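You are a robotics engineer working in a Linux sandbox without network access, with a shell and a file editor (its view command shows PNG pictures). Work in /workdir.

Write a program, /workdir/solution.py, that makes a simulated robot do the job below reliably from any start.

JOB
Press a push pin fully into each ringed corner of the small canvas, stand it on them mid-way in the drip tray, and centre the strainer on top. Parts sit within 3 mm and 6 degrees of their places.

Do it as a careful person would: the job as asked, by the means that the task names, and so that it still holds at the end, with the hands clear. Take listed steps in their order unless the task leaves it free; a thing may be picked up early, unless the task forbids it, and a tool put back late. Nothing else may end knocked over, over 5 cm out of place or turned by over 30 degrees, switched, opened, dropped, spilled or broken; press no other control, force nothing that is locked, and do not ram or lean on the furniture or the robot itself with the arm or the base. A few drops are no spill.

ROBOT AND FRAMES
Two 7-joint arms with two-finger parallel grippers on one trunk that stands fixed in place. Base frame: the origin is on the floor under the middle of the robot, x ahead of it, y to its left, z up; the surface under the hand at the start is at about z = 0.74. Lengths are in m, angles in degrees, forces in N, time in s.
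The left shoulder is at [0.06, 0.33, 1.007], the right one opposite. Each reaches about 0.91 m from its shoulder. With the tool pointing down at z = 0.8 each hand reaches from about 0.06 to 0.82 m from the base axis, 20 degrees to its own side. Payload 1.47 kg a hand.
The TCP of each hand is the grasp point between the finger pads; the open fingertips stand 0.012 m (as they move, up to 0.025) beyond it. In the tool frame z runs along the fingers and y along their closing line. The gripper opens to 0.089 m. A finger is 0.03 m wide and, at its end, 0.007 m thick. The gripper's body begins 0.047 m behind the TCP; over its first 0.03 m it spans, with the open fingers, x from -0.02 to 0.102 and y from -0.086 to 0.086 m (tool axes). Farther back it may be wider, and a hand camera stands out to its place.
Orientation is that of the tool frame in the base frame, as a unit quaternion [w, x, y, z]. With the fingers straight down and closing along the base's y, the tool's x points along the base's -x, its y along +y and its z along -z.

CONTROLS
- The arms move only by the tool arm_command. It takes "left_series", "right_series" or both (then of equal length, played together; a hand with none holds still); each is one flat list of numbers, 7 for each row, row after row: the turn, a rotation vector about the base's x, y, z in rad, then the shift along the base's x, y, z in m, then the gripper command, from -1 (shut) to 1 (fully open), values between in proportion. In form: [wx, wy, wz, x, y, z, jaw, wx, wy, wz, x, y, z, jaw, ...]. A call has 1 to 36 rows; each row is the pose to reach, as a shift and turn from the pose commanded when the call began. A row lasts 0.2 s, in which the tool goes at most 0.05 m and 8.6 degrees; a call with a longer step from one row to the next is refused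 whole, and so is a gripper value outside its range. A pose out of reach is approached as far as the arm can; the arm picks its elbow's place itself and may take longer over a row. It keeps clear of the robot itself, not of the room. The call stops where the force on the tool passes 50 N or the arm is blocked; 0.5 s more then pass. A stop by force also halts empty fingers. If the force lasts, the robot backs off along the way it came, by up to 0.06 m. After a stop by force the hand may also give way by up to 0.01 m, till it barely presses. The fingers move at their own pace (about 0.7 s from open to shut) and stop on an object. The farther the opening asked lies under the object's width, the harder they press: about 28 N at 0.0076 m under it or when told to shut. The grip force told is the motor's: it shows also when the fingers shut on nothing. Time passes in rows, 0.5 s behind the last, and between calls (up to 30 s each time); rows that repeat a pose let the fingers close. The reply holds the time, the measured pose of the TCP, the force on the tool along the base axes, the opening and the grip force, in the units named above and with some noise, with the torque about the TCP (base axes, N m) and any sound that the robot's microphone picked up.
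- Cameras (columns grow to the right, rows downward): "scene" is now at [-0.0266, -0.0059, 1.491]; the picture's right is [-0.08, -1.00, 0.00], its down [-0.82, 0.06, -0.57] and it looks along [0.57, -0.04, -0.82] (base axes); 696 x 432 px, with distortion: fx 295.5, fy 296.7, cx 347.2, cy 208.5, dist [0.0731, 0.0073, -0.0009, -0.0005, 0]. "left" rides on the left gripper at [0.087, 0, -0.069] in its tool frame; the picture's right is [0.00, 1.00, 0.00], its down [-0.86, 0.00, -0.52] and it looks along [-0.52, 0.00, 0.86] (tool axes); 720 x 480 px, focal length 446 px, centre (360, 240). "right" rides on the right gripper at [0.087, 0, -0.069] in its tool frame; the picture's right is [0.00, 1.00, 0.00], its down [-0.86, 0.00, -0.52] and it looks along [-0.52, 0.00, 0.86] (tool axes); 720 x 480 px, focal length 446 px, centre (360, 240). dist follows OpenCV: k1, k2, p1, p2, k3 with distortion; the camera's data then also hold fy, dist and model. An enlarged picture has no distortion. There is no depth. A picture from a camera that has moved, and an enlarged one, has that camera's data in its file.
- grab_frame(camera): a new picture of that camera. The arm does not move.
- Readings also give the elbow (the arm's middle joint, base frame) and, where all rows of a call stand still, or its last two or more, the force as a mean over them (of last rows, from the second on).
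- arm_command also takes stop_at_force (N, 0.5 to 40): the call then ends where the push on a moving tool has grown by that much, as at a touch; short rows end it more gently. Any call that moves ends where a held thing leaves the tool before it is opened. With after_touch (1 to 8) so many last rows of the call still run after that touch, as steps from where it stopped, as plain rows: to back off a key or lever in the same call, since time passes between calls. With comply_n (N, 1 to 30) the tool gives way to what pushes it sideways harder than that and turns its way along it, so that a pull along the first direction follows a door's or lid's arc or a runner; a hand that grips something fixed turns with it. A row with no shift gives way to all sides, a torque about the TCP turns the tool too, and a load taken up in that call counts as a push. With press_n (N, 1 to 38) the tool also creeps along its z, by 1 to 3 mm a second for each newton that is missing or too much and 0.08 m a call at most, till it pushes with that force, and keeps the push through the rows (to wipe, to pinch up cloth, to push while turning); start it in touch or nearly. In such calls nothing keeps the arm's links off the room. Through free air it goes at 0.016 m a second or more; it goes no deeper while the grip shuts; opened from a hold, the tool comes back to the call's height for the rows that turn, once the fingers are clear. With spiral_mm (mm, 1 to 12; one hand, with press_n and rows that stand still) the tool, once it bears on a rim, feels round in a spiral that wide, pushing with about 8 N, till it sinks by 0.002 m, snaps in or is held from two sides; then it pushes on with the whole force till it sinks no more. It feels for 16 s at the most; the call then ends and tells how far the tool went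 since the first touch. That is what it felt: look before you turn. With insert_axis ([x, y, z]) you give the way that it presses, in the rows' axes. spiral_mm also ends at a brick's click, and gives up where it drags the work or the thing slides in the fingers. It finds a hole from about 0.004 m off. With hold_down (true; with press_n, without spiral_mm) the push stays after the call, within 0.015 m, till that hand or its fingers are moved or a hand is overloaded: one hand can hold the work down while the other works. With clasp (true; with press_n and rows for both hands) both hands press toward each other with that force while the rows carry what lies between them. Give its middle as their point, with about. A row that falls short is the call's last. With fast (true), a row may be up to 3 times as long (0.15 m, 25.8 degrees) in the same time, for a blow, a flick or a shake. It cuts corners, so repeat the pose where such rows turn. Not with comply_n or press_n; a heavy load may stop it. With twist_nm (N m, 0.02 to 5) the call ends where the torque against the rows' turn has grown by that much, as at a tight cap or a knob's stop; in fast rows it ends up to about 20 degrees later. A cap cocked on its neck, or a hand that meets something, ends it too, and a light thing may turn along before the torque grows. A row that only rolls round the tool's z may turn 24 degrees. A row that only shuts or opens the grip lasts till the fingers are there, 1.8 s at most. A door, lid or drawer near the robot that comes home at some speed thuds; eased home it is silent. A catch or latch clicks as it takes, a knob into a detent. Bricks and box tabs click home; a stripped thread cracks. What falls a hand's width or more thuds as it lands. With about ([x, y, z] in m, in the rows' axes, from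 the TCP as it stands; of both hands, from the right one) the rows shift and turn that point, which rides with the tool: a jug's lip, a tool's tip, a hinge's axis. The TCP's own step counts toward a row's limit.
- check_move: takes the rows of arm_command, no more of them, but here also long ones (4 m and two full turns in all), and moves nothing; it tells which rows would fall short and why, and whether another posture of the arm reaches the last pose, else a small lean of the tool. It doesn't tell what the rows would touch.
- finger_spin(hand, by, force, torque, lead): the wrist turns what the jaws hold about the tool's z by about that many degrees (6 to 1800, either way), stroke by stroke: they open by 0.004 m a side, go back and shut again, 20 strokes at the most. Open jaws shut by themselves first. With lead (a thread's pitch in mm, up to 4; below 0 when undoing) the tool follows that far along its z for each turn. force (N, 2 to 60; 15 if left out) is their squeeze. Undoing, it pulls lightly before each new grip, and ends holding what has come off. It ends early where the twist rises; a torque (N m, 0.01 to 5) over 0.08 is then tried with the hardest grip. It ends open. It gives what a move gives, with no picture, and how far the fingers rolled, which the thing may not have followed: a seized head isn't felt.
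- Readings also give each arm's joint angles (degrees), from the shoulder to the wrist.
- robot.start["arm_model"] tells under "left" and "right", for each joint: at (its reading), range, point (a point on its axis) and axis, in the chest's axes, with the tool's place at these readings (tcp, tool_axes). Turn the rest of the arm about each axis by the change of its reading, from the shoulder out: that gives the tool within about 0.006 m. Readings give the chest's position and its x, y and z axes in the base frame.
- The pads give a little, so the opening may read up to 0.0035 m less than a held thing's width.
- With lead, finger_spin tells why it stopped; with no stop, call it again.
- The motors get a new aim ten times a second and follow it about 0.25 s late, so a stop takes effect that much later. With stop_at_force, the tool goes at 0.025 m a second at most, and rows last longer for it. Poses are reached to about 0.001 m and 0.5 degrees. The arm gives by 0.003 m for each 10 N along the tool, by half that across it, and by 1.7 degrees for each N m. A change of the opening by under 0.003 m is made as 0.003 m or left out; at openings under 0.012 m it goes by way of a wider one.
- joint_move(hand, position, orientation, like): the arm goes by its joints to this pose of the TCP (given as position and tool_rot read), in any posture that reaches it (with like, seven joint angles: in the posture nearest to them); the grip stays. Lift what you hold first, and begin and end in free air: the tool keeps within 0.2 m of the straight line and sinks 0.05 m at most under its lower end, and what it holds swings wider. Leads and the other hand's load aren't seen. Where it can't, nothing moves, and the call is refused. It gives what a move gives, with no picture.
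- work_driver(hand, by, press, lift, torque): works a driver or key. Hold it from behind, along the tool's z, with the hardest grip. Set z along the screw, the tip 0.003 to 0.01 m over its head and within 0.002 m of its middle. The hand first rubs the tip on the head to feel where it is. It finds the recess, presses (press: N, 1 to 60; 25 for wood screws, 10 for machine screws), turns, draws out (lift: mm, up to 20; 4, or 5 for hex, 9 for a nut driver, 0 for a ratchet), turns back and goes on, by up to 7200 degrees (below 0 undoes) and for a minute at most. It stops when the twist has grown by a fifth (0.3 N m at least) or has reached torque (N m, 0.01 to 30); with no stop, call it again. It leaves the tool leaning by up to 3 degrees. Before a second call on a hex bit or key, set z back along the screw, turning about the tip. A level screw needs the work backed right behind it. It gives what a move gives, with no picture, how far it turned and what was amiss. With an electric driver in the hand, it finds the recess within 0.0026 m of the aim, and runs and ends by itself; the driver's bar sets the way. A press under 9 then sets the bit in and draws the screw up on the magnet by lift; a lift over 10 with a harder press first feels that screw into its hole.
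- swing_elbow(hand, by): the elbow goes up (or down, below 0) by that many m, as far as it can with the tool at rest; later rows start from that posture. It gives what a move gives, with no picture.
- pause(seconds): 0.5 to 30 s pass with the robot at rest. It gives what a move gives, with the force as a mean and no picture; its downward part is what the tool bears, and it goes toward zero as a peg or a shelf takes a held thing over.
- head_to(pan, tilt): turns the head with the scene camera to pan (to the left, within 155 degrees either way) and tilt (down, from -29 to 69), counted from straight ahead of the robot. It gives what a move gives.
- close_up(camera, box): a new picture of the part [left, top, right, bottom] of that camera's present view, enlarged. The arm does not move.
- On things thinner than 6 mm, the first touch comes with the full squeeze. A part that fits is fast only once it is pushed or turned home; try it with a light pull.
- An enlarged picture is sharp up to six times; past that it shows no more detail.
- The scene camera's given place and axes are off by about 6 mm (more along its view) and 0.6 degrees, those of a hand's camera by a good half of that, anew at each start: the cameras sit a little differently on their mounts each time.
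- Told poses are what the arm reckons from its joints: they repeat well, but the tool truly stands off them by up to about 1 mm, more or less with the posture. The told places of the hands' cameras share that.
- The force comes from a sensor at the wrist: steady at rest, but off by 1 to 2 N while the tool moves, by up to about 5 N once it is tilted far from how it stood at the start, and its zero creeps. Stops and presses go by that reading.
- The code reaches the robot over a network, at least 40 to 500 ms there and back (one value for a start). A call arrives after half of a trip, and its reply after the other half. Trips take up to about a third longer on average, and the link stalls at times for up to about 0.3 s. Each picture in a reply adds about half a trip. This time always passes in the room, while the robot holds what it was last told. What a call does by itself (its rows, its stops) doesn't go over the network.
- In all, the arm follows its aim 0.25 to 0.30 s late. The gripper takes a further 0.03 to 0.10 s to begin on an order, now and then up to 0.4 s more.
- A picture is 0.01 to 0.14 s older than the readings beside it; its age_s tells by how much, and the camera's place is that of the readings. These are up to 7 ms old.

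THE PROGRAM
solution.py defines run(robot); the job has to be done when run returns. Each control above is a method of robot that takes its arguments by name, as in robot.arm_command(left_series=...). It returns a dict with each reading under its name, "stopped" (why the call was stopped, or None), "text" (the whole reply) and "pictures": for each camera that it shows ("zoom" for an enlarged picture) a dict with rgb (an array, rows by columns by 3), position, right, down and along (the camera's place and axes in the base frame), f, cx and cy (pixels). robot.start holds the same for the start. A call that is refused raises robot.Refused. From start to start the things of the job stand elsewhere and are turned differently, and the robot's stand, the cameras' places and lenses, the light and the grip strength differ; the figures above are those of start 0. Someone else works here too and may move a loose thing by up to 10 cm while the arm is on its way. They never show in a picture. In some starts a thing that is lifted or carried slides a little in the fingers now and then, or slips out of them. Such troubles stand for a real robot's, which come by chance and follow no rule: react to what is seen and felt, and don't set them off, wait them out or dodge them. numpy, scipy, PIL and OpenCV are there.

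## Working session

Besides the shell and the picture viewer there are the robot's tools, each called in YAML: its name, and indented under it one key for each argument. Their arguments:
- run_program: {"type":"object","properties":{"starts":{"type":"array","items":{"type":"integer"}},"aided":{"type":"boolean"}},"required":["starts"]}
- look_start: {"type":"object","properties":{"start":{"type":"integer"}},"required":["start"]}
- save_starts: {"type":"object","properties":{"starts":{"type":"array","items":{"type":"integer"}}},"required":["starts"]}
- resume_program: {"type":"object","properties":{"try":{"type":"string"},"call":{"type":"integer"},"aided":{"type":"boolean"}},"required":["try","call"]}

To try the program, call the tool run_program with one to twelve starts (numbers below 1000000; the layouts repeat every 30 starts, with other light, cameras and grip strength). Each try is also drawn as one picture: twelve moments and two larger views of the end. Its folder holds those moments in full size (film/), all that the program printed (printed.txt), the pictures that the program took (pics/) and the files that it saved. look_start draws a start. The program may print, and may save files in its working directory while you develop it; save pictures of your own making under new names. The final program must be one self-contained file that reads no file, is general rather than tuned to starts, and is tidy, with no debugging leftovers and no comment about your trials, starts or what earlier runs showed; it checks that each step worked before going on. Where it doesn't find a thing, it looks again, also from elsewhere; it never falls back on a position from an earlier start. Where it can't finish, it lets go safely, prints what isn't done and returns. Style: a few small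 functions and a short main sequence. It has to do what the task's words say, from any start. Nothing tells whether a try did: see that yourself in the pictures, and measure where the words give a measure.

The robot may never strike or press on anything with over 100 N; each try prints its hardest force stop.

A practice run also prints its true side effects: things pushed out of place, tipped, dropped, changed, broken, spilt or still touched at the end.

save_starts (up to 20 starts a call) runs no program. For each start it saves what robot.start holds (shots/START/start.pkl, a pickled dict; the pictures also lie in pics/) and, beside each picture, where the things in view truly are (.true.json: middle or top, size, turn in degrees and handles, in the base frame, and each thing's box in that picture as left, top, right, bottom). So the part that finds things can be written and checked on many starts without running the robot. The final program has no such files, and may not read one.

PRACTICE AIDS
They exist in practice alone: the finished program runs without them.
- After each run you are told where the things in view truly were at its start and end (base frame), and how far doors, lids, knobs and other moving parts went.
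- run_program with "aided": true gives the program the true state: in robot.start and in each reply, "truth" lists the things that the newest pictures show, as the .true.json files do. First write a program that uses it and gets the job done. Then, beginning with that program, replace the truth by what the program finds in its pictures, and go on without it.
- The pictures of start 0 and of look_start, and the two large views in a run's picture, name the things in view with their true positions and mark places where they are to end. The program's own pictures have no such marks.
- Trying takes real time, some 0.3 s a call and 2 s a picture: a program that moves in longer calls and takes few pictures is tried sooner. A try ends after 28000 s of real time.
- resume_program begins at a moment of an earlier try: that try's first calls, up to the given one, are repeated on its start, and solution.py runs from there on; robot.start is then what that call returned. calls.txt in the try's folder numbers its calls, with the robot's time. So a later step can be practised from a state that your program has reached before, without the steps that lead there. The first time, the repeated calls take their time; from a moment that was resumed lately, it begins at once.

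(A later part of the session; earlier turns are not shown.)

```bash
cd /workdir && cat src/35_pinvision.py src/37_held.py src/40_room.py
```

```text
# ---------------------------------------------------------------- seeing pins

@dataclass(eq=False)
class Pin:
    """A pin's pose: the root of its needle and the way that the needle points."""
    root: np.ndarray
    axis: np.ndarray

    @classmethod
    def around(cls, middle, axis):
        return cls(middle + axis * PIN_LENGTH / 2, axis)

    @property
    def middle(self):
        return self.at(-PIN_LENGTH / 2)

    def at(self, along):
        return self.root + along * self.axis

    def in_tool(self, place, axes):
        return Pin((self.root - place) @ axes, self.axis @ axes)

    def in_world(self, place, axes):
        return Pin(place + axes @ self.root, axes @ self.axis)

    def rims(self, count=32):
        """For each of the pin's parts, points on its two rims."""
        circle = level(np.arange(count) * 360 / count) @ square_to(self.axis).T
        return [np.vstack([self.at(a) + radius * circle, self.at(b) + radius * circle])
                for a, b, radius in PIN_PARTS]


def green_places(views, middle, half):
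    """The middles of the pin-sized green patches on the table."""
    picture, points = top_view(views, at_height(middle, TABLE + 0.01), half, 0.001)
    density = cv2.GaussianBlur((greenness(picture) > 0).astype(np.float32), None, 5.0)
    places = []
    for row, column in np.argwhere((density == ndimage.maximum_filter(density, 13)) & (density > 0.25)):
        if all(np.linalg.norm(points[row, column] - place) > 0.012 for place in places):
            places.append(points[row, column])
    return places


class Silhouette:
    """What is green in a view near a place: its outline, and each pixel's depth inside it in mm."""

    def __init__(self, view, near, reach=0.021):
        self.view = view
        self.scale = view.focal / np.linalg.norm(near - view.place) / 1e3
        rgb = cv2.GaussianBlur(view.rgb, None, 1.2)
        core = cv2.morphologyEx((greenness(rgb) > 0).astype(np.uint8), cv2.MORPH_OPEN, np.ones((3, 3)))
        tint = 0.68 * ratio(rgb, 1, 0) + 0.32 * ratio(rgb, 1, 2)
        gap = self.distances(1 - core)
        around = np.r_[tint[(gap > 2.5) & (gap < 6)], 0]
        green = ((gap < 2.2) & (tint > np.median(around) + 0.085) | (core > 0)).astype(np.uint8)
        green = cv2.morphologyEx(green, cv2.MORPH_OPEN, np.ones((3, 3)))
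        green = cv2.morphologyEx(green, cv2.MORPH_CLOSE, np.ones((7, 7)))
        lines = [line for line in cv2.findContours(green, cv2.RETR_EXTERNAL, cv2.CHAIN_APPROX_NONE)[0]
                 if cv2.contourArea(line) > 12 * self.scale ** 2]
        green = cv2.drawContours(0 * green, lines, -1, 1, cv2.FILLED)
        self.depth = self.distances(green) - self.distances(1 - green)
        pixels = np.vstack([line[:, 0] for line in lines] + [np.zeros((0, 2), int)])
        pixels = pixels[(pixels > 1).all(1) & (pixels < np.array(green.shape[::-1]) - 2).all(1)]
        pixels = pixels[np.linalg.norm(pixels - view.pixel(near), axis=1) < 1e3 * reach * self.scale]
        self.stride = max(1, round(0.5 * self.scale))
        self.outline = pixels[::self.stride].astype(float)

    def distances(self, mask):
        return np.minimum(cv2.distanceTransform(mask, cv2.DIST_L2, 3) / self.scale, 50)

    def depth_at(self, points):
        pixels = np.clip(np.rint(self.view.pixel(points)).astype(int), 0, np.array(self.depth.shape[::-1]) - 1)
        return self.depth[pixels[..., 1], pixels[..., 0]]

    def misfit(self, pin):
        """How far the outline's pixels lie outside of this pin's silhouette, in mm."""
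        gaps = []
        for rims in pin.rims():
            hull = self.view.pixel(rims)
            hull = hull[cv2.convexHull(hull.astype(np.float32), returnPoints=False)[:, 0]]
            normals = unit((np.roll(hull, -1, 0) - hull) @ [[0, -1], [1, 0]])
            gaps.append((self.outline @ normals.T - (hull * normals).sum(1)).max(1))
        return np.min(gaps, 0) / self.scale

    def support(self, pin):
        """About the share of the pin's contour that the outline follows."""
        hull = cv2.convexHull(self.view.pixel(np.vstack(pin.rims())).astype(np.float32))
        return np.exp(-(self.misfit(pin) / 0.4) ** 2).sum() * self.stride / cv2.arcLength(hull, True)


def support(silhouettes, pin):
    return np.mean([silhouette.support(pin) for silhouette in silhouettes])


def refine_pin(silhouettes, pin, shifts=np.eye(3), spins=None, tolerances=(0.8, 0.2)):
    """Shifts and turns a pin, in the given directions only, till it fits the silhouettes."""
    spins = square_to(pin.axis).T[:2] if spins is None else spins

    def moved(x):
        axis = Rotation.from_rotvec(x[len(shifts):] @ spins / 10).apply(pin.axis)
        return Pin.around(pin.middle + x[:len(shifts)] @ shifts / 1e3, axis)

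    def misfit(x):
        return np.concatenate([silhouette.misfit(moved(x - 10)) for silhouette in silhouettes] + [(x - 10) / 20])

    x = np.full(len(shifts) + len(spins), 10.0)
    for tolerance in tolerances:
        x = least_squares(misfit, x, loss="cauchy", f_scale=tolerance, diff_step=1e-3, max_nfev=20, ftol=1e-3).x
    return moved(x - 10)


def needle_evidence(view, pin):
    """Above zero if the picture shows a needle where this pose has one, below zero if it shows none."""
    sight = unit(view.place - pin.root)
    side = unit(np.cross(pin.axis, sight) + 1e-9)
    along = np.linspace(0.002, NEEDLE - 0.001, 12)
    if pin.axis @ sight < 0:
        along = along[along * np.tan(np.radians(angle(pin.axis, -sight))) > 0.0085]
    if len(along) == 0:
        return 0.0
    across = np.array([-0.0021, -0.0004, 0.0, 0.0004, 0.0021])
    colours = np.log(view.sample(view.rgb, pin.at(along[:, None, None]) + across[:, None] * side) + 12)
    tones = np.dstack([colours[..., 0] - colours[..., 2], colours[..., 0] - colours[..., 1], colours[..., 1] / 3])
    contrast = np.linalg.norm(tones[:, 1:4, None] - tones[:, None, ::4], axis=-1).min(2).max(1)
    return np.nansum(np.clip(contrast / 0.08 - 1, -1, 1)) / 12


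def pin_guesses(silhouettes, middles):
    """The few most unlike poses, with one of these middles, that lie wholly on green."""
    axes = [unit(level(yaw) + rise * UP) for rise, step in ((0, 12), (0.35, 18), (0.8, 24), (2, 36))
            for yaw in range(0, 360 if rise else 180, step)] + [UP]
    shapes = np.array([np.vstack(Pin.around(np.zeros(3), axis).rims(8)[::2]) for axis in axes])
    spill = sum(np.clip(-silhouette.depth_at(middles[:, None, None] + shapes), 0, 3).mean(2)
                for silhouette in silhouettes)
    guesses = []
    for flat in np.argsort(spill, axis=None)[:300]:
        guess = Pin.around(middles[flat // len(axes)], axes[flat % len(axes)])
        if len(guesses) < 5 and all(np.linalg.norm(guess.middle - known.middle) > 0.006
                                    or abs(guess.axis @ known.axis) < 0.87 for known in guesses):
            guesses.append(guess)
    return guesses


def find_pins(views, near):
    """The pins around this place, out of two views from different sides."""
    silhouettes = [Silhouette(view, near, 0.045) for view in views]
    middles = at_height(near, TABLE) + grid((-0.03, 0.03), (-0.03, 0.03), (0.007, 0.037), step=0.002)
    middles = middles[np.min([silhouette.depth_at(middles) for silhouette in silhouettes], 0) > 3.6]
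    pins = []
    while len(middles) and len(pins) < 4:
        guesses = pin_guesses(silhouettes, middles[::len(middles) // 400 + 1])
        best = max((refine_pin(silhouettes, guess) for guess in guesses), key=lambda pin: support(silhouettes, pin))
        ends = [refine_pin(silhouettes, Pin.around(best.middle, sign * best.axis), tolerances=[0.2]) for sign in (1, -1)]
        best = max(ends, key=lambda pin: support(silhouettes, pin)
                   + 0.15 * np.mean([needle_evidence(view, pin) for view in views]))
        if min(silhouette.support(best) for silhouette in silhouettes) < 0.25 or support(silhouettes, best) < 0.35:
            break
        pins.append(best)
        middles = middles[np.linalg.norm(middles - best.middle, axis=1) > 0.0135]
        for silhouette in silhouettes:
            silhouette.outline = silhouette.outline[silhouette.misfit(best) > 0.6]
    return pins


def visible_edges(view, pin, side):
    """Points on the edges that a pin shows between two pads that close along `side`, and their tangents."""
    axes = frame(pin.axis, np.cross(side, pin.axis))
    circle = level(np.arange(5, 360, 10.0)) @ axes.T
    points = [pin.at(along) + radius * circle for *ends, radius in PIN_PARTS for along in ends]
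    tangents = [np.cross(pin.axis, circle)] * len(points)
    start, end, waist = PIN_PARTS[1]
    points += [pin.at(np.linspace(start, end, 12)[:, None]) + sign * waist * side for sign in (-1, 1)]
    points, tangents = np.vstack(points), np.vstack(tangents + [pin.axis] * 24)
    sights = (points[:, None] + np.linspace(0.0005, 0.025, 50)[:, None] * unit(view.place - pin.middle) - pin.root) @ axes
    hidden = np.any([(a < sights[..., 2]) & (sights[..., 2] < b) & (np.hypot(sights[..., 0], sights[..., 1]) < radius - 1e-4)
                     for a, b, radius in PIN_PARTS], (0, 2))
    shown = ~hidden & (np.abs((points - pin.root) @ side) < 0.0065)
    return points[shown], tangents[shown]


def edge_strengths(view, blur):
    """For twelve directions in the picture, how sharply the colour changes across them (0 to 1)."""
    colours = cv2.GaussianBlur(np.log(view.rgb + 12), None, blur)
    down, right = np.gradient(colours, axis=(0, 1))
    steps = [blur * np.linalg.norm(x * down - y * right, axis=2) for x, y, _ in level(np.arange(12) * 15.0)]
    return np.array([step / (step + 0.08) for step in steps]) - 0.5 * np.min(steps, 0) / (np.min(steps, 0) + 0.08)


def match_edges(views, pin, side, shifts, spin, turns, blur, asides):
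    """Tries these shifts and these turns about `spin` on a pin; returns the pose that matches best, and how well.

    Each picture may be off to the side by one of its `asides`, in px.
    """
    scores = -(shifts ** 2).sum(1) * 600 - (turns[:, None] / 150) ** 2
    for view, offsets in zip(views, asides):
        points, tangents = visible_edges(view, pin, side)
        strengths = edge_strengths(view, blur * view.focal / np.linalg.norm(pin.middle - view.place))
        ways = np.rint(heading((view.pixel(points + 1e-4 * tangents) - view.pixel(points)).T) / 15).astype(int) % 12
        turned = np.array([pin.middle + (points - pin.middle) @ turn(spin, by).T for by in turns])
        u, v = np.moveaxis(np.rint(view.pixel(turned[:, None] + shifts[:, None])).astype(int), -1, 0)
        rows, columns = strengths.shape[1:]
        scores += np.max([strengths[ways, v.clip(0, rows - 1), (u + aside).clip(0, columns - 1)].mean(2)
                          for aside in offsets], 0) / len(views)
    k, m = np.unravel_index(scores.argmax(), scores.shape)
    return Pin.around(pin.middle + shifts[m], turn(spin, turns[k]) @ pin.axis), scores.max()


def match_held(views, pin, side):
    """The pose of a pin between two pads that close along `side`, and its match; the holding hand's view comes first."""
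    across, watched = np.cross(side, pin.axis), range(-16, 17, 4)
    plane = np.array([pin.axis, across])
    wide, fine = (grid((-reach, reach), (-reach, reach), step=step) for reach, step in ((0.007, 0.0005), (0.0008, 0.0002)))
    pin, match = match_edges(views, pin, side, wide @ plane, side, np.linspace(-30, 30, 21), 0.0003, [range(-8, 9, 4), watched])
    for blur in (0.00025, 0.00015):
        sideways = grid((-0.0012, 0.0012), step=0.0001) * side
        pin, _ = match_edges(views[:1], pin, side, sideways, across, np.linspace(-6, 6, 25), blur, [[0]])
        pin, match = match_edges(views, pin, side, fine @ plane, side, np.linspace(-4, 4, 17), blur, [[0], watched])
    return pin, match


def match_rim(views, places, normals):
    """The spot, out of these places and normals, at which the strainer's rim matches the views best, and how well."""
    rim = np.vstack([circle_edges(radius)[0][::3] for radius in (STRAINER_RADIUS, STRAINER_BOWL)])
    middle, scores, counts = places.mean(0), np.zeros((len(normals), len(places))), np.zeros(len(places))
    for view in views:
        strengths = edge_strengths(view, 0.0012 * view.focal / np.linalg.norm(middle - view.place))
        shown = (np.abs(view.pixel(places) - view.centre) < view.centre - 35).all(1)
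        counts += shown
        for k, normal in enumerate(normals):
            points = rim @ swing(UP, normal).T
            tangents = view.pixel(middle + points + 0.01 * np.cross(normal, points)) - view.pixel(middle + points)
            pixels = np.rint(view.pixel(places[shown, None] + points).clip(0, 2 * view.centre - 1)).astype(int)
            ways = np.rint(heading(tangents.T) / 15).astype(int) % 12
            scores[k, shown] += strengths[ways, pixels[..., 1], pixels[..., 0]].mean(1)
    scores /= np.maximum(counts, 3)
    k, m = np.unravel_index(scores.argmax(), scores.shape)
    return Spot(places[m], 0.0, normals[k]), scores.max()


def leaning_strainer(views, tray):
    """The strainer where it leans on the tray's rim, or None."""
    places = grid((-0.14, 0.14), (-0.14, 0.14), (0.014, 0.014), step=0.002)
    normals = [turn(level(tray.yaw + side), 28) @ UP for side in range(0, 360, 15)]
    spot, _ = match_rim(views, tray.world(places[np.abs(places).max(1) > 0.07]), normals)
    spot, match = match_rim(views, spot.place + grid(*[(-0.003, 0.003)] * 3, step=0.00075),
                            unit(grid((-0.16, 0.16), (-0.16, 0.16), (1, 1), step=0.04) @ spot.axes.T))
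    return spot if match > 0.45 else None


# ---------------------------------------------------------------- what is in the way

def pad_outline():
    """Points round a finger's pad, in the tool's x-z plane."""
    radius = 0.004
    corner = [FINGER_HALF - radius, 0, TIP - radius] + radius * level(np.arange(0, 91, 30.0))[:, [0, 2, 1]]
    half = np.vstack([corner, grid((FINGER_HALF, FINGER_HALF), (0, 0), (-0.015, 0.016), step=0.006),
                      grid((0.002, 0.007), (0, 0), (TIP, TIP), step=0.005)])
    return np.vstack([half, half * [-1, 1, 1]])


def tip_at(opening):
    """How far the fingertips stand beyond the TCP."""
    return TIP - 3.8 * max(0, opening - 0.03) ** 2


def finger_points(opening):
    """Points on the fingers' ends, in the tool frame."""
    finger = np.vstack([pad_outline(), pad_outline() + [0, FINGER_THICK, 0],
                        grid((-0.008, 0.008), (0.0135, 0.0135), (-0.015, 0.019), step=0.008)])
    finger += [0, opening / 2, tip_at(opening) - TIP]
    return np.vstack([finger, finger * [1, -1, 1]])


def hand_points(opening):
    """Points on the whole hand with its camera, in the tool frame."""
    knuckle = 0.055 + 0.35 * opening
    link = np.linspace([0, opening / 2 + 0.02, -0.012], [0, knuckle, -0.04], 5)
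    links = np.vstack([link * [1, y, 1] + [x, 0, 0] for x in (-0.015, 0.015) for y in (-1, 1)])
    return np.vstack([finger_points(opening), links,
                      grid((-0.02, 0.02), (-knuckle, knuckle), (-0.06, -0.045), step=0.02),
                      grid((-0.056, 0.04), (-0.05, 0.05), (-0.12, -0.08), step=0.04),
                      grid((0.072, 0.106), (-0.014, 0.014), (-0.1, -0.06), step=0.02)])


def beside_or_above(sideways, upward):
    """The distance from a thing that stands on the table, given those from its outline and its top."""
    return np.where((sideways > 0) & (upward > 0), np.hypot(sideways, upward), np.maximum(sideways, upward))


def outside_box(local, half):
    """The horizontal distance from a rectangle's outline; below zero inside."""
    over = np.abs(local[..., :2]) - half
    return beside_or_above(over[..., 0], over[..., 1])


@dataclass
class Room:
    """Where the things were last seen. The canvas shows its back (`canvas`), its `front` or an `edge`."""
    canvas: Spot = None
    front: Spot = None
    edge: Spot = None
    home: Spot = None
    tray: Spot = None
    strainer: Spot = None
    cork: Spot = None
    leaflet: Spot = None
    loose: list = field(default_factory=list)
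    tried: list = field(default_factory=list)
    filled: set = field(default_factory=set)

    @contextmanager
    def without(self, name):
        """Leaves a thing out while a move is planned that takes it away."""
        spot = getattr(self, name)
        setattr(self, name, None)
        try:
            yield
        finally:
            setattr(self, name, spot)

    def tries(self, place):
        """How often something was to be taken at about this place."""
        return sum(np.linalg.norm(place - before) < 0.02 for before in self.tried)

    def refresh(self, view):
        """Corrects the places of the things that this view shows, if only in part."""
        for name, shape in (("tray", TRAY), ("canvas", CANVAS), ("cork", CORK)):
            if getattr(self, name):
                spot, share = shape.snap(view, getattr(self, name))
                if share > 0.3:
                    setattr(self, name, spot)

    def seated(self):
        return [Pin(ring_places(self.canvas)[k], -UP) for k in self.filled if self.canvas]

    def floor(self, points):
        """The height of the surface that a pin would lie on."""
        height = np.full(np.shape(points)[:-1], TABLE)
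        for spot, half, thick in ((self.tray, TRAY_HALF, TRAY_FLOOR), (self.canvas, CANVAS_HALF, FABRIC)):
            if spot:
                height = np.maximum(height, TABLE + thick * (outside_box(spot.local(points), half) < 0))
        return height

    def gap(self, points, pins=()):
        """How far these points are from everything that stands on the table."""
        gaps = [np.full(np.shape(points)[:-1], 1.0)]
        if self.tray:
            rim = np.abs(outside_box(self.tray.local(points), TRAY_HALF) + TRAY_WALL / 2) - TRAY_WALL / 2
            gaps.append(beside_or_above(rim, points[..., 2] - TABLE - TRAY_HEIGHT))
        if self.canvas:
            local = self.canvas.local(points)
            bars = np.maximum(outside_box(local, CANVAS_HALF), -outside_box(local, OPENING_HALF))
            gaps.append(beside_or_above(bars, local[..., 2]))
        for spot, half in ((self.cork, CORK_HALF), (self.front, CANVAS_HALF)):
            if spot:
                local = spot.local(points)
                gaps.append(beside_or_above(outside_box(local, half), local[..., 2]))
        if self.strainer:
            local = self.strainer.local(points)
            gaps.append(beside_or_above(np.hypot(local[..., 0], local[..., 1]) - STRAINER_RADIUS,
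                                        local[..., 2] - STRAINER_HEIGHT + STRAINER_RIM))
        if self.leaflet:
            u, v, w = np.moveaxis(self.leaflet.local(points), -1, 0)
            before = (w * LEAFLET_DEPTH - v * LEAFLET_HEIGHT) / np.hypot(LEAFLET_DEPTH, LEAFLET_HEIGHT)
            gaps.append(np.maximum.reduce([before, np.abs(u) - LEAFLET_HALF, w - LEAFLET_HEIGHT]) - 0.004)
        for pin in [*pins, *self.seated()]:
            along = (points - pin.middle) @ pin.axis
            across = np.linalg.norm(points - pin.middle - along[..., None] * pin.axis, axis=-1)
            gaps.append(beside_or_above(across - PIN_RADIUS, np.abs(along) - PIN_LENGTH / 2))
        return np.min(gaps, 0)
```

```bash
cd /workdir && cat src/45_worker.py src/50_grasp.py
```

```text
# ---------------------------------------------------------------- moving and looking among the things

PARKING = {hand: (np.array([0.36, 0.33 * SIDE[hand], 1.1]), pointing(0)) for hand in HANDS}
LEEWAY = np.array([0.015, 0.015, 0.015, 0.015, 0.006])


@dataclass
class Load:
    """What a hand carries: how to put it down if a step fails, and points on it in the tool frame."""
    put_down: object = None
    points: np.ndarray = field(default_factory=lambda: np.zeros((0, 3)))


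class Worker(Body):
    """The robot together with what it knows of the room."""

    def __init__(self, robot):
        super().__init__(robot)
        self.room = Room()
        self.load = {hand: Load() for hand in HANDS}
        self.parked = {hand: self.arms[hand].solve(*PARKING[hand]) for hand in HANDS}

    def spheres(self, hand, joints):
        """Middles and radii of balls that cover the arm from the elbow on."""
        points, _, axes = self.arms[hand].chain(joints)
        load = self.load[hand].points
        body = np.vstack([np.outer([-0.25, -0.18, -0.1, -0.05, 0.005], UP), CAMERA_IN_TOOL, load])
        return (np.vstack([np.linspace(points[3], points[5], 6), points[-1] + body @ axes.T]),
                np.r_[[0.06] * 6, 0.055, 0.05, 0.06, 0.06, 0.025, 0.035, [0.005] * len(load)])

    def arm_clearance(self, hand, joints):
        """How far forearm and wrist stay from the things and from the wall."""
        middles, radii = (part[:8] for part in self.spheres(hand, joints))
        return np.array([(np.minimum(self.room.gap(middles), middles[:, 2] - TABLE - CORK_HEIGHT) - radii).min(),
                         WALL_Y - ARM_BULK - middles[:7, 1].max()])

    def clearances(self, hand, joints, other_joints=None):
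        """How far the arm in this posture, with its load, stays from the things, the wall and the other arm."""
        p, axes = self.arms[hand].pose(joints)
        outer = p + np.vstack([hand_points(self.opening[hand]), self.load[hand].points]) @ axes.T
        middles, radii = self.spheres(hand, joints)
        others, other_radii = self.spheres(other(hand), self.joints(other(hand)) if other_joints is None else other_joints)
        between = np.linalg.norm(middles[:, None] - others, axis=-1) - radii[:, None] - other_radii
        return np.r_[min(self.room.gap(outer).min(), outer[:, 2].min() - TABLE - CORK_HEIGHT),
                     WALL_Y - 0.02 - outer[:, 1].max(), between.min(), self.arm_clearance(hand, joints)]

    def reaches(self, hand, p, axes):
        """Whether the arm can take this pose with room for its wrist."""
        joints = self.arms[hand].solve(p, axes)
        return joints is not None and self.arm_clearance(hand, joints).min() > 0.008

    def is_free(self, hand, p, axes):
        """Whether the arm can take this pose in free air once the other one is parked."""
        joints = self.arms[hand].solve(p, axes)
        return joints is not None and self.clearances(hand, joints, self.parked[other(hand)]).min() > 0.012

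    def can_work(self, hand, p, axes, back=APPROACH):
        """Whether the hand can come to this pose along its fingers, with room for its body."""
        body = p + hand_points(0.04)[len(finger_points(0.04)):] @ axes.T
        return (min(self.room.gap(body).min(), body[:, 2].min() - TABLE) > 0.004
                and self.reaches(hand, p, axes) and self.is_free(hand, p - back * axes[:, 2], axes))

    def routes(self, hand, begin, end):
        """Yields ways between two postures: straight, raised, with the shoulder turning first or last, or round."""
        lift, turning = np.array([0, -18, 0, 0, 0, 0, 0]), np.array([1, 0, 1, 0, 0, 0, 0], bool)
        yield [end]
        for rise in (0.1, 0.2, 0.35, 0.5, 0.7):
            yield [(begin + end) / 2 + rise * lift, end]
        for middle in ([], [np.where(turning, end, begin)], [np.where(turning, begin, end)], [self.parked[hand]]):
            for rise, fall in ((0, 0), (0, 1), (1, 0), (1, 1), (0.5, 0.5)):
                yield [begin + rise * lift] * (rise > 0) + middle + [end + fall * lift] * (fall > 0) + [end]
        for detour in np.random.default_rng(0).normal(0, [12, 12, 0, 15, 30, 20, 40], (150, 7)):
            yield [np.clip((begin + end) / 2 + detour, *self.arms[hand].limits), end]

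    def travel(self, hand, p, axes):
        """A long move that keeps clear of everything."""
        begin, end = self.joints(hand), self.arms[hand].solve(p, axes)
        if end is None:
            raise Trouble(f"the {hand} hand can't reach its place")
        least = np.minimum(np.minimum(self.clearances(hand, begin), self.clearances(hand, end)) - 0.003, LEEWAY)
        for route in self.routes(hand, begin, end):
            if all((self.clearances(hand, joints) > least).all() for a, b in zip([begin] + route, route)
                   for joints in np.linspace(a, b, 10)[1:]):
                for joints in route:
                    self.by_joints(hand, joints)
                return self.is_at(hand, p, axes) or self.go(hand, p, axes)
        raise Trouble(f"the {hand} hand finds no free way")

    def park(self, hand):
        if not self.is_at(hand, *PARKING[hand]):
            self.travel(hand, *PARKING[hand])

    def park_both(self):
        for hand in sorted(HANDS, key=lambda hand: -self.pose(hand)[0][2]):
            self.park(hand)

    def take_over(self, hand):
        """Clears the table for this hand."""
        self.park(other(hand))

    def let_go(self, hand, opening):
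        self.grip(hand, opening)
        self.load[hand] = Load()

    def view(self, hand, target, distance, stances, zoom=None):
        """A picture of the target from the first stance (heading off the arm's, lean) that can be taken."""
        for off, lean in stances:
            pose = camera_pose(target, distance, bearing(hand, target) + off, lean)
            if self.is_free(hand, *pose):
                self.travel(hand, *pose)
                if not (zoom or self.load[hand].put_down) and self.opening[hand] < FULL_OPENING:
                    self.grip(hand, FULL_OPENING)
                return self.look(hand, target, zoom) if zoom else self.look(hand)
        raise Trouble(f"the {hand} camera can't get a view")

    def view_from_above(self, hand, target, distance, zoom=None, first=0):
        stances = [(first + off, lean) for lean in (CAMERA_TILT, 45, 60) for off in (0, 30, -30, 60, -60, 90, -90)]
        return self.view(hand, target, distance, stances, zoom)

    def locate(self, shape, near, hand, distance=0.36):
        """Finds a thing that was last seen near here, looking from farther off if need be."""
        self.take_over(hand)
        for height, half, first in ((distance, 0.03, 0), (0.48, 0.16, 0), (0.48, 0.16, 45), (0.48, 0.2, -45)):
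            spot = shape.find([self.view_from_above(hand, near, height, first=first)], near, half)
            if spot and height > distance:
                spot = shape.find([self.view_from_above(hand, spot.place, distance)], spot.place, 0.03) or spot
            if spot:
                return spot
        raise Trouble(f"the {shape.name} is not to be seen")


def by_nearness(p):
    return sorted(HANDS, key=lambda hand: np.linalg.norm(p - SHOULDER[hand]) + 0.03 * SIDE[hand])


def check_grip(worker, hand, width, name):
    if abs(worker.width(hand) - width) > 0.004:
        raise Trouble(f"the {hand} hand doesn't hold the {name}")


def back_off(pose, by=APPROACH):
    return pose[0] - by * pose[1][:, 2], pose[1]


def meetings(giver, over, heights):
    """Yields places for the hands to meet at, with axes: z midway between their fingers, x toward the taker."""
    for height in heights:
        for share in (1, 0.75, 0.5, 0.25, 0):
            place = at_height(share * over + (1 - share) * np.array([0.45, 0.0, 0.0]), height)
            for forward in (0, 20, 35):
                for yaw in (0, -20, 20):
                    down = turn(UP, yaw) @ pointing(0, forward)[:, 2]
                    yield place, frame(down, level(yaw - 90 * SIDE[giver]))


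def same_way_round(canvas, before):
    """The canvas with its corners numbered as they were before."""
    return replace(canvas, yaw=before.yaw + wrap(canvas.yaw - before.yaw, 90)) if before else canvas


def calibrate(worker, hand):
    """Works out how this hand's camera sits on its mount, from the canvas's rings."""
    worker.take_over(hand)
    for _ in range(3):
        canvas = worker.room.canvas = worker.locate(CANVAS, worker.room.canvas.place, hand)
        sightings = []
        for off, lean in ((0, 5), (90, 35), (-90, 35)):
            view = worker.view(hand, canvas.place, 0.28, [(off * k, lean + more) for k in (1, 0.7, 0.4)
                                                          for more in (0, -15, 15)])
            seen = CANVAS.find([view], canvas.place, 0.02)
            rings = [find_ring(view, ring) for ring in ring_places(same_way_round(seen, canvas))] if seen else []
            sightings += [(view.picture, k, view.pixel(ring)) for k, ring in enumerate(rings) if ring is not None]
        if len(sightings) >= 9:
            correction, misfit = camera_correction(sightings, canvas)
            if misfit < 0.8:
                worker.correction[hand] = correction
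                return
    raise Trouble(f"the {hand} camera can't be matched with its hand")


def survey(worker, thorough=False):
    """Looks over the whole table from above and notes where things are; returns the views."""
    room, views = worker.room, []
    for first, targets in SURVEYS:
        for hand in HANDS[::-1]:
            worker.take_over(hand)
            views += [worker.view_from_above(hand, np.array([x, y, TABLE]), 0.48, first=first) for x, y in targets[hand]]
        pinned = len(room.filled) == 4
        canvas, tray, cork, leaflet = (shape.find(views) for shape in (ANY_BACK if pinned else CANVAS, TRAY, CORK, LEAFLET))
        front = ANY_FRONT.find(views) if pinned and not canvas else None
        strainer = front and STRAINER_ON_TOP.find(views, front.place, CANVAS_HALF) or STRAINER.find(views)
        if (canvas or front) and tray and strainer and not thorough:
            break
    edge = CANVAS_TOP.find(views) if pinned and not (canvas or front) else None
    room.tray = tray or room.tray
    room.strainer = strainer or front and leaning_strainer(views, room.tray) or room.strainer
    room.cork, room.leaflet = cork or room.cork, leaflet or room.leaflet
    for name, spot in (("canvas", canvas or front or edge), ("drip tray", room.tray), ("strainer", room.strainer)):
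        if not spot:
            raise Trouble(f"the {name} is not to be seen")
    room.canvas, room.front, room.edge = canvas and same_way_round(canvas, room.canvas), front, edge
    room.home = room.home or canvas
    note("survey", room.canvas, room.front, room.edge, tray, strainer, cork, leaflet, len(views))
    return views


def loose_places(room, views):
    """Where green things lie that are neither seated in the canvas nor printed on the leaflet."""
    def is_printed(place):
        u, v, _ = room.leaflet.local(place)
        return v > 0.004 and abs(u) < LEAFLET_HALF + 0.1 * (v > 0.05)
    return [place for place in green_places(views, WORK_MIDDLE, WORK_HALF)
            if not (room.leaflet and is_printed(place))
            and all(np.linalg.norm((place - pin.root)[:2]) > 0.017 for pin in room.seated())]


def put_back(worker, hand, pose, opening):
    """Sets a load down where it was taken from."""
    worker.travel(hand, pose[0] + 0.07 * UP, pose[1])
    lower_and_let_go(worker, hand, opening)


def lower_and_let_go(worker, hand, opening):
    worker.feel(hand, at_height(worker.pose(hand)[0], TABLE + TIP), 3.0)
    worker.let_go(hand, opening)
    worker.go(hand, *back_off(worker.pose(hand)), speed=0.08)


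def free_hands(worker):
    """After a mishap: draws the empty hands back, and puts down what the others still hold."""
    for hand in HANDS:
        if not worker.load[hand].put_down or worker.width(hand) < 0.008:
            worker.let_go(hand, worker.opening[hand] or min(worker.width(hand) + 0.012, FULL_OPENING))
            if worker.pose(hand)[0][2] < FRONT + 0.05 or worker.clearances(hand, worker.joints(hand)).min() < 0:
                worker.play({hand: worker.line(hand, *back_off(worker.pose(hand)), speed=0.06)})
    for hand in HANDS:
        if worker.load[hand].put_down:
            try:
                worker.play({hand: worker.line(hand, worker.pose(hand)[0] + 0.03 * UP, speed=0.06)})
                worker.load[hand].put_down()
            except Trouble:
                lower_and_let_go(worker, hand, min(worker.width(hand) + 0.02, FULL_OPENING))


# ---------------------------------------------------------------- how to take a pin

@dataclass
class Grasp:
    """A pose to take a pin in. By the "collar" it can be handed over, by the "head" it can be pressed
    in at once, and in any other way ("body") it can only be laid down somewhere better."""
    part: str
    place: np.ndarray
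    axes: np.ndarray
    width: float
    merit: float

    @property
    def opening(self):
        return self.width + 2 * PLAY


def overhang(held):
    """How far from the needle's root toward the head the pads reach, for a pin given in the tool frame."""
    offsets = pad_outline() - held.root
    along = -offsets @ held.axis
    near = np.linalg.norm(offsets + along[:, None] * held.axis, axis=1) < FINGER_HALF + 0.003
    return along[near].max()


def square_holds(pin):
    """Yields (part, tool axes, the two points that the pads touch) for pads that close across the pin."""
    for roll in range(0, 360, 15 if abs(pin.axis[2]) > 0.95 else 10):
        y = turn(pin.axis, roll) @ square_to(pin.axis)[:, 1]
        for slant in range(-180, 180, 10):
            z = turn(y, slant) @ pin.axis
            if angle(z, -UP) < MAX_LEAN:
                part = "head" if abs(slant) <= 20 else "collar" if abs(slant) >= 80 else "body"
                rim = pin.at(-0.0185 if part == "head" else -0.0015)
                yield part, frame(z, np.cross(y, z)), rim + np.outer([-1, 1], PIN_RADIUS * y)


def oblique_holds(pin):
    """The same for pads that close at any other angle to the pin."""
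    outline = np.vstack(pin.rims() + [pin.at(NEEDLE)])
    for yaw in range(0, 360, 10):
        for lean, roll in ((0, 0), (0, -8), (0, 8), (-15, 0), (15, 0), (-30, 0), (30, 0)):
            axes = turn(level(yaw), roll) @ pointing(yaw, lean)
            if abs(axes[:, 1] @ pin.axis) > 0.2:
                yield "body", axes, outline[np.argsort(outline @ axes[:, 1])[[0, -1]]]


def pin_grasps(room, pin, neighbours, holds):
    """The ways in which the open fingers fit round this pin, the best first."""
    grasps = []
    spots = grid((-0.012, 0.012), (0, 0), (TIP - 0.01, TIP - 0.002), step=0.00101)[::2]
    for part, axes, contacts in holds(pin):
        half = np.diff(contacts @ axes, axis=0)[0] / 2
        hold = np.minimum(FINGER_HALF - abs(half[0]) - np.abs(spots[:, 0]), TIP - abs(half[2]) - spots[:, 2])
        places = contacts.mean(0) - spots @ axes.T
        fingers = places[:, None] + finger_points(2 * (half[1] + PLAY)) @ axes.T
        fits = (hold > 0.0018) & (fingers[..., 2].min(1) > room.floor(pin.middle) + 0.0002)
        for k, free in zip(np.flatnonzero(fits), room.gap(fingers[fits], neighbours).min(1)):
            if free > 0.0008:
                held = pin.in_tool(places[k], axes)
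                firm = hold[k] > 0.0035 and (part != "collar" or overhang(held) < 0.0085)
                kind = part if firm else "body"
                merit = (1e3 * (min(hold[k], 0.008 if kind == "head" else 0.006) + 1.5 * min(free, 0.004))
                         - 0.06 * angle(axes[:, 2], -UP) - 2 * (holds is oblique_holds) + 4 * (kind != "body"))
                grasps.append(Grasp(kind, places[k], axes, 2 * half[1], merit - 10 * abs(spots[k, 0])))
    return sorted(grasps, key=lambda grasp: -grasp.merit)
```

```bash
cd /workdir && cat src/60_pins.py
```

```text
# ---------------------------------------------------------------- the pins

def inspect_pin(worker, place):
    """The pins at about this place, the nearest first."""
    hand, room = by_nearness(place)[0], worker.room
    worker.take_over(hand)
    target = at_height(place, room.floor(place) + 0.008)
    views = [worker.view_from_above(hand, target, 0.22, zoom=4)]
    if room.gap(target) < 0.04:
        room.refresh(worker.look(hand))
        note("refresh", room.tray, room.canvas, room.cork, things(worker, "tray"), things(worker, "white canvas"), things(worker, "cork"))
    for stances in ([(off, lean) for off in (0, 25, -25, 50, -50, 75, -75, 100, -100) for lean in (0, 62, 10)],
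                    [(off, lean) for lean in (60, 5, 50) for off in (60, -60, 35, -35, 90, -90)]):
        if len(Silhouette(views[0], target).outline) < 30:
            break
        views.append(worker.view(hand, target, 0.22, stances, zoom=4))
        pins = sorted(find_pins(views, target), key=lambda pin: np.linalg.norm(pin.middle - target))
        if pins:
            return [laid_flat(pin, room.floor(pin.middle)) for pin in pins]
    return []


def laid_flat(pin, floor):
    """A pin that seems to lie on the floor, put right onto it."""
    if abs(pin.axis[2]) > 0.14 or abs(pin.middle[2] - floor - PIN_RADIUS) > 0.0035:
        return pin
    return Pin.around(at_height(pin.middle, floor + 0.0072), unit(level(heading(pin.axis)) + 0.03 * UP))


def choose_grasp(worker, pin, neighbours, skip=0):
    """The best hand and grasp for a pin, after skipping so many unlike ones that were tried before."""
    options = []
    for holds in (square_holds, oblique_holds):
        checked = set()
        for grasp in pin_grasps(worker.room, pin, neighbours, holds):
            key = grasp.part, grasp.axes.tobytes()
            if key not in checked and len(checked) < 80:
                checked.add(key)
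                hands = [hand for hand in HANDS if worker.can_work(hand, grasp.place, grasp.axes)]
                if hands:
                    options.append((grasp, min(hands, key=lambda hand: stretch(hand, grasp.place, grasp.axes))))
                    if len(options) % (skip + 1) == 0:
                        break
        if len(options) > skip and options[skip][0].merit > 10:
            break
    if not options:
        raise Trouble("the fingers don't fit round a pin")
    return sorted(options, key=lambda option: -option[0].merit)[min(skip, len(options) - 1)]


def pick_pin(worker, hand, grasp, pin):
    """Takes the pin up; returns its pose in the tool frame."""
    held, back = pin.in_tool(grasp.place, grasp.axes), -grasp.axes[:, 2]
    worker.take_over(hand)
    worker.grip(hand, grasp.opening)
    worker.travel(hand, grasp.place + APPROACH * back, grasp.axes)
    worker.go(hand, grasp.place + 0.035 * back, grasp.axes)
    seen = [Silhouette(worker.look(hand, pin.middle, 4), pin.middle)]
    again = refine_pin(seen, pin, np.eye(3)[:2], UP[None])
    if support(seen, again) < 0.3 or np.linalg.norm(again.middle - pin.middle) > 0.005 or angle(again.axis, pin.axis) > 8:
        worker.go(hand, grasp.place + APPROACH * back)
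        raise Trouble("a pin is no longer where it was")
    place = grasp.place + again.middle - pin.middle
    worker.go(hand, place + 0.02 * back, grasp.axes)
    worker.settle(hand, place + 0.02 * back, grasp.axes)
    short = worker.feel(hand, place)
    if short > 0.0025:
        worker.go(hand, place + APPROACH * back, grasp.axes)
        raise Trouble("the fingers met something on their way to a pin")
    worker.settle(hand, place + (short + 0.0005) * back * (short > 0), grasp.axes)
    worker.grip(hand, 0.0)
    check_holding(worker, hand)
    worker.load[hand] = Load(partial(lay_pin_down, worker, hand, held))
    worker.go(hand, place + 0.015 * UP, grasp.axes, speed=0.04)
    worker.go(hand, place + 0.015 * UP + (APPROACH - 0.01) * back, grasp.axes)
    check_holding(worker, hand)
    return held


def check_holding(worker, hand):
    if worker.width(hand) < 0.008:
        raise Trouble(f"the {hand} hand holds no pin")


def lay_pin_down(worker, hand, held):
    """Lays the pin down in a free part of the tray; returns where."""
    room = worker.room
    spots = room.tray.world(grid((-0.06, 0.06), (-0.06, 0.06), (0, 0), step=0.015))
    spots[:, 2] = TABLE + TRAY_FLOOR + PIN_RADIUS
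    free = np.minimum(room.gap(spots, [Pin.around(place, UP) for place in room.loose]), 0.045)
    near = np.linalg.norm(spots - SHOULDER[hand], axis=1)
    rise = np.clip(np.degrees(np.arctan2(held.axis[2], abs(held.axis[0]))), -30, 30) * -np.sign(held.axis[0] or 1)
    for spot in spots[np.argsort(0.1 * near - free)]:
        for off in (0, 30, -30, 60, -60, 90, -90):
            axes = pointing(bearing(hand, spot) + off, -rise * (abs(held.axis[0]) > 0.5 or abs(held.axis[2]) > 0.5))
            place = spot - axes @ held.middle
            if worker.can_work(hand, place + 0.002 * UP, axes):
                worker.take_over(hand)
                worker.travel(hand, place - APPROACH * axes[:, 2], axes)
                worker.go(hand, place + 0.018 * UP, axes)
                worker.feel(hand, place - 0.002 * UP, 3.0, speed=0.015)
                worker.shift(hand, 0.0007 * UP)
                worker.let_go(hand, worker.width(hand) + 0.012)
                worker.shift(hand, -APPROACH * axes[:, 2])
                return spot
    raise Trouble("there is no place to lay a pin down")


def taking_pose(pin, giver_axes, held):
    """The pose in which the other hand holds this pin by its head."""
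    y = giver_axes[:, 1] * (1 if held.axis[2] > -0.7 else -1)
    axes = frame(pin.axis, np.cross(y, pin.axis))
    return pin.at(-max(overhang(held) + 0.0025, 0.0085) - TIP), axes


def pin_meeting(worker, giver, held):
    """The poses of the giver and of the taker for handing this pin over."""
    slant = np.degrees(np.arctan2(held.axis[0], held.axis[2]))
    half = turn([0, 1, 0], slant / 2)
    for place, meeting in meetings(giver, worker.room.tray.place, (0.85, 0.89, 0.94, 1.0)):
        axes = meeting @ frame(half[:, 2], -np.sign(slant) * half[:, 0]).T
        poses = {giver: (place - axes @ held.middle, axes)}
        poses[other(giver)] = taking_pose(held.in_world(*poses[giver]), axes, held)
        if all(worker.is_free(hand, p - back * tool[:, 2], tool)
               for hand, (p, tool) in poses.items() for back in (0, APPROACH)):
            return poses
    raise Trouble("the hands can't meet")


def measure_held(worker, hand, held, watchers=()):
    """The pin's pose in this hand, as its camera and those of the watchers see it."""
    check_holding(worker, hand)
    place, axes = worker.pose(hand)
    pin = Pin(held.root * [1, 0, 1], unit(held.axis * [1, 0, 1])).in_world(place, axes)
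    views = [worker.look(camera, pin.middle, 3) for camera in (hand, *watchers)]
    fits = [match_held(views, pin, axes[:, 1])]
    if fits[0][1] < 0.45:
        fits.append(match_held(views, fits[0][0], axes[:, 1]))
    pin, match = max(fits, key=lambda fit: fit[1])
    note("held", hand, pin.in_tool(place, axes), round(match, 2), pins=[pin], worker=worker)
    if match < 0.36:
        raise Trouble("the pin in the hand is not to be seen")
    return pin.in_tool(place, axes)


def hand_over_pin(worker, giver, held):
    """Passes a pin to the other hand, which takes it by its head; returns its pose there."""
    taker = other(giver)
    poses = pin_meeting(worker, giver, held)
    worker.travel(giver, *poses[giver])
    check_holding(worker, giver)
    worker.grip(taker, 0.026)
    worker.travel(taker, *back_off(poses[taker]))
    held = measure_held(worker, giver, held, [taker])
    if overhang(held) > 0.0115:
        raise Trouble("the pin's head doesn't stand out of the fingers")
    pin = held.in_world(*worker.pose(giver))
    pose = taking_pose(pin, worker.pose(giver)[1], held)
    worker.go(taker, *back_off(pose, 0.02))
    worker.settle(taker, *back_off(pose, 0.02))
    if worker.feel(taker, pose[0]) > 0.002 or not 0.0115 < worker.grip(taker, 0.0) < 0.016:
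        worker.grip(taker, 0.026)
        worker.go(taker, *back_off(pose))
        raise Trouble("the other hand missed the pin's head")
    held = pin.in_tool(*worker.pose(taker))
    worker.load[taker] = Load(partial(lay_pin_down, worker, taker, held))
    worker.let_go(giver, 0.03)
    worker.go(giver, *back_off(worker.pose(giver)))
    return held


def press(worker, hand, aim, axes, force):
    """Presses straight down to `aim` till it snaps or the force is reached, and eases off; tells whether it gave.

    The arm gives outward under the load, so it goes in steps, each of which also steers back.
    """
    arm = at_height(aim - SHOULDER[hand], 0)
    inward = -0.25 * PRESS_STEP * arm / (arm @ arm)
    rest, touch, firm = worker.force(hand)[2], None, False
    for _ in range(60):
        height, push = worker.pose(hand)[0][2], worker.force(hand)[2] - rest
        touch = touch or (height if push > 1.5 else None)
        firm = push > 9.5 and height > max(touch - 0.0007, aim[2] + NEEDLE - 0.003)
        _TR.append((round(1e3 * (height - aim[2]), 1), round(push, 1)))
        if firm or height < aim[2] - 0.002 or push > force or "heard: snap" in worker.told["text"]:
            break
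        worker.play({hand: [(at_height(aim, height - PRESS_STEP) + inward * (push > 1.5), axes, 0.0)] * 2})
    note("press", "snap" in worker.told["text"], " ".join(f"{a}/{b}" for a, b in _TR)); _TR.clear()
    for _ in range(12):
        if worker.force(hand)[2] - rest < 2.5:
            break
        worker.play({hand: [(at_height(aim, worker.pose(hand)[0][2] + 2 * PRESS_STEP) - 2 * inward, axes, 0.0)]})
    return touch is not None and not firm


def upright_pose(worker, hand, ring, held):
    """A pose in which the held pin sits in this ring."""
    for off in (0, 20, -20, 45, -45, 70, -70, 100, -100):
        axes = pointing(bearing(hand, ring) + off)
        axes = swing(axes @ held.axis, -UP) @ axes
        if worker.can_work(hand, ring + HOVER * UP - axes @ held.root, axes, 0.035):
            return ring - axes @ held.root, axes
    raise Trouble("a ring is out of reach")


def find_ring_below(worker, hand, number, held):
    """Brings the held pin over this ring; returns the ring's exact place."""
    room = worker.room
    for _ in range(3):
        ring = ring_places(room.canvas)[number]
        place, axes = upright_pose(worker, hand, ring, held)
        worker.travel(hand, *back_off((place + HOVER * UP, axes), 0.035))
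        worker.go(hand, place + HOVER * UP, axes)
        check_holding(worker, hand)
        found = find_ring(worker.look(hand, ring, 4), ring, 0.004)
        if found is not None:
            return found
        worker.shift(hand, 0.035 * UP)
        room.canvas = same_way_round(worker.locate(CANVAS, room.canvas.place, other(hand)), room.canvas)
        worker.take_over(hand)
    raise Trouble("a ring is not to be seen")


def insert_pin(worker, hand, number, held):
    """Presses the held pin into this ring and lets go of it."""
    worker.take_over(hand)
    for aside in (0, 0.002, -0.002):
        ring = find_ring_below(worker, hand, number, held)
        held = measure_held(worker, hand, held)
        if held.axis[2] < 0.85 or held.root[2] < TIP + 0.002:
            raise Trouble("the pin sits badly in the fingers")
        place, axes = upright_pose(worker, hand, ring, held)
        place = place + aside * at_height(axes[:, 0], 0)
        worker.go(hand, place + (NEEDLE + 0.003) * UP, axes, speed=0.05)
        worker.settle(hand, place + (NEEDLE + 0.003) * UP, axes)
        if press(worker, hand, place, axes, 28):
            worker.let_go(hand, 0.026)
            worker.go(hand, place + 0.02 * UP, axes)
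            return press_home(worker, hand, ring, pointing(heading(axes[:, 0])))
        worker.go(hand, place + (HOVER + 0.035) * UP, axes)
    raise Trouble("the needle did not find its hole")


def press_home(worker, hand, ring, axes):
    """Feels with shut fingertips whether the pin is fully in, and presses it home if it isn't."""
    def standing_out():
        height = worker.feel(hand, home - 0.0045 * UP, 3.0, speed=0.012) - 0.0045
        note("top", 1e3 * height, 1e3 * (worker.pose(hand)[0] - home))
        worker.go(hand, home + 0.013 * UP, axes)
        return height

    home = ring + (PIN_LENGTH + TIP) * UP
    worker.go(hand, home + 0.013 * UP, axes)
    worker.grip(hand, 0.0)
    height = standing_out()
    if height > 0.001:
        press(worker, hand, home, axes, 34)
        worker.go(hand, home + 0.013 * UP, axes)
        height = standing_out()
    worker.go(hand, home + 0.04 * UP, axes)
    if not -0.0035 < height < 0.0017:
        raise Trouble("a pin did not go fully in")


def fit_pin(worker, pin, neighbours, skip):
    """Takes a pin to an empty ring, or, if it is hard to take, to a better place."""
    room = worker.room
    grasp, hand = choose_grasp(worker, pin, neighbours, skip)
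    note("grasp", hand, grasp.part, round(grasp.merit, 1), pin, len(neighbours), worker=worker)
    held = pick_pin(worker, hand, grasp, pin)
    if grasp.part == "body":
        room.loose.insert(0, lay_pin_down(worker, hand, held))
        return
    if grasp.part == "collar":
        hand, held = other(hand), hand_over_pin(worker, hand, held)
    number = min(set(range(4)) - room.filled)
    insert_pin(worker, hand, number, held)
    room.filled.add(number)


def press_in_pins(worker):
    """Fills the empty rings, with the pins that lie most freely and were tried least often first."""
    def freedom(place):
        return room.gap(place, [Pin.around(near, UP) for near in places if near is not place])

    room = worker.room
    places = loose_places(room, survey(worker, thorough=bool(room.tried)))
    room.loose = sorted(places, key=lambda place: (room.tries(place), -freedom(place)))
    note("loose", np.round(room.loose, 3).tolist())
    for _ in range(16):
        if room.loose and len(room.filled) < 4:
            place = room.loose.pop(0)
            room.tried.append(place)
            pins = inspect_pin(worker, place)
            if pins:
                fit_pin(worker, pins[0], pins[1:], room.tries(place) - 1)
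    if len(room.filled) < 4:
        raise Trouble(f"only {len(room.filled)} of the four pins are in")
```

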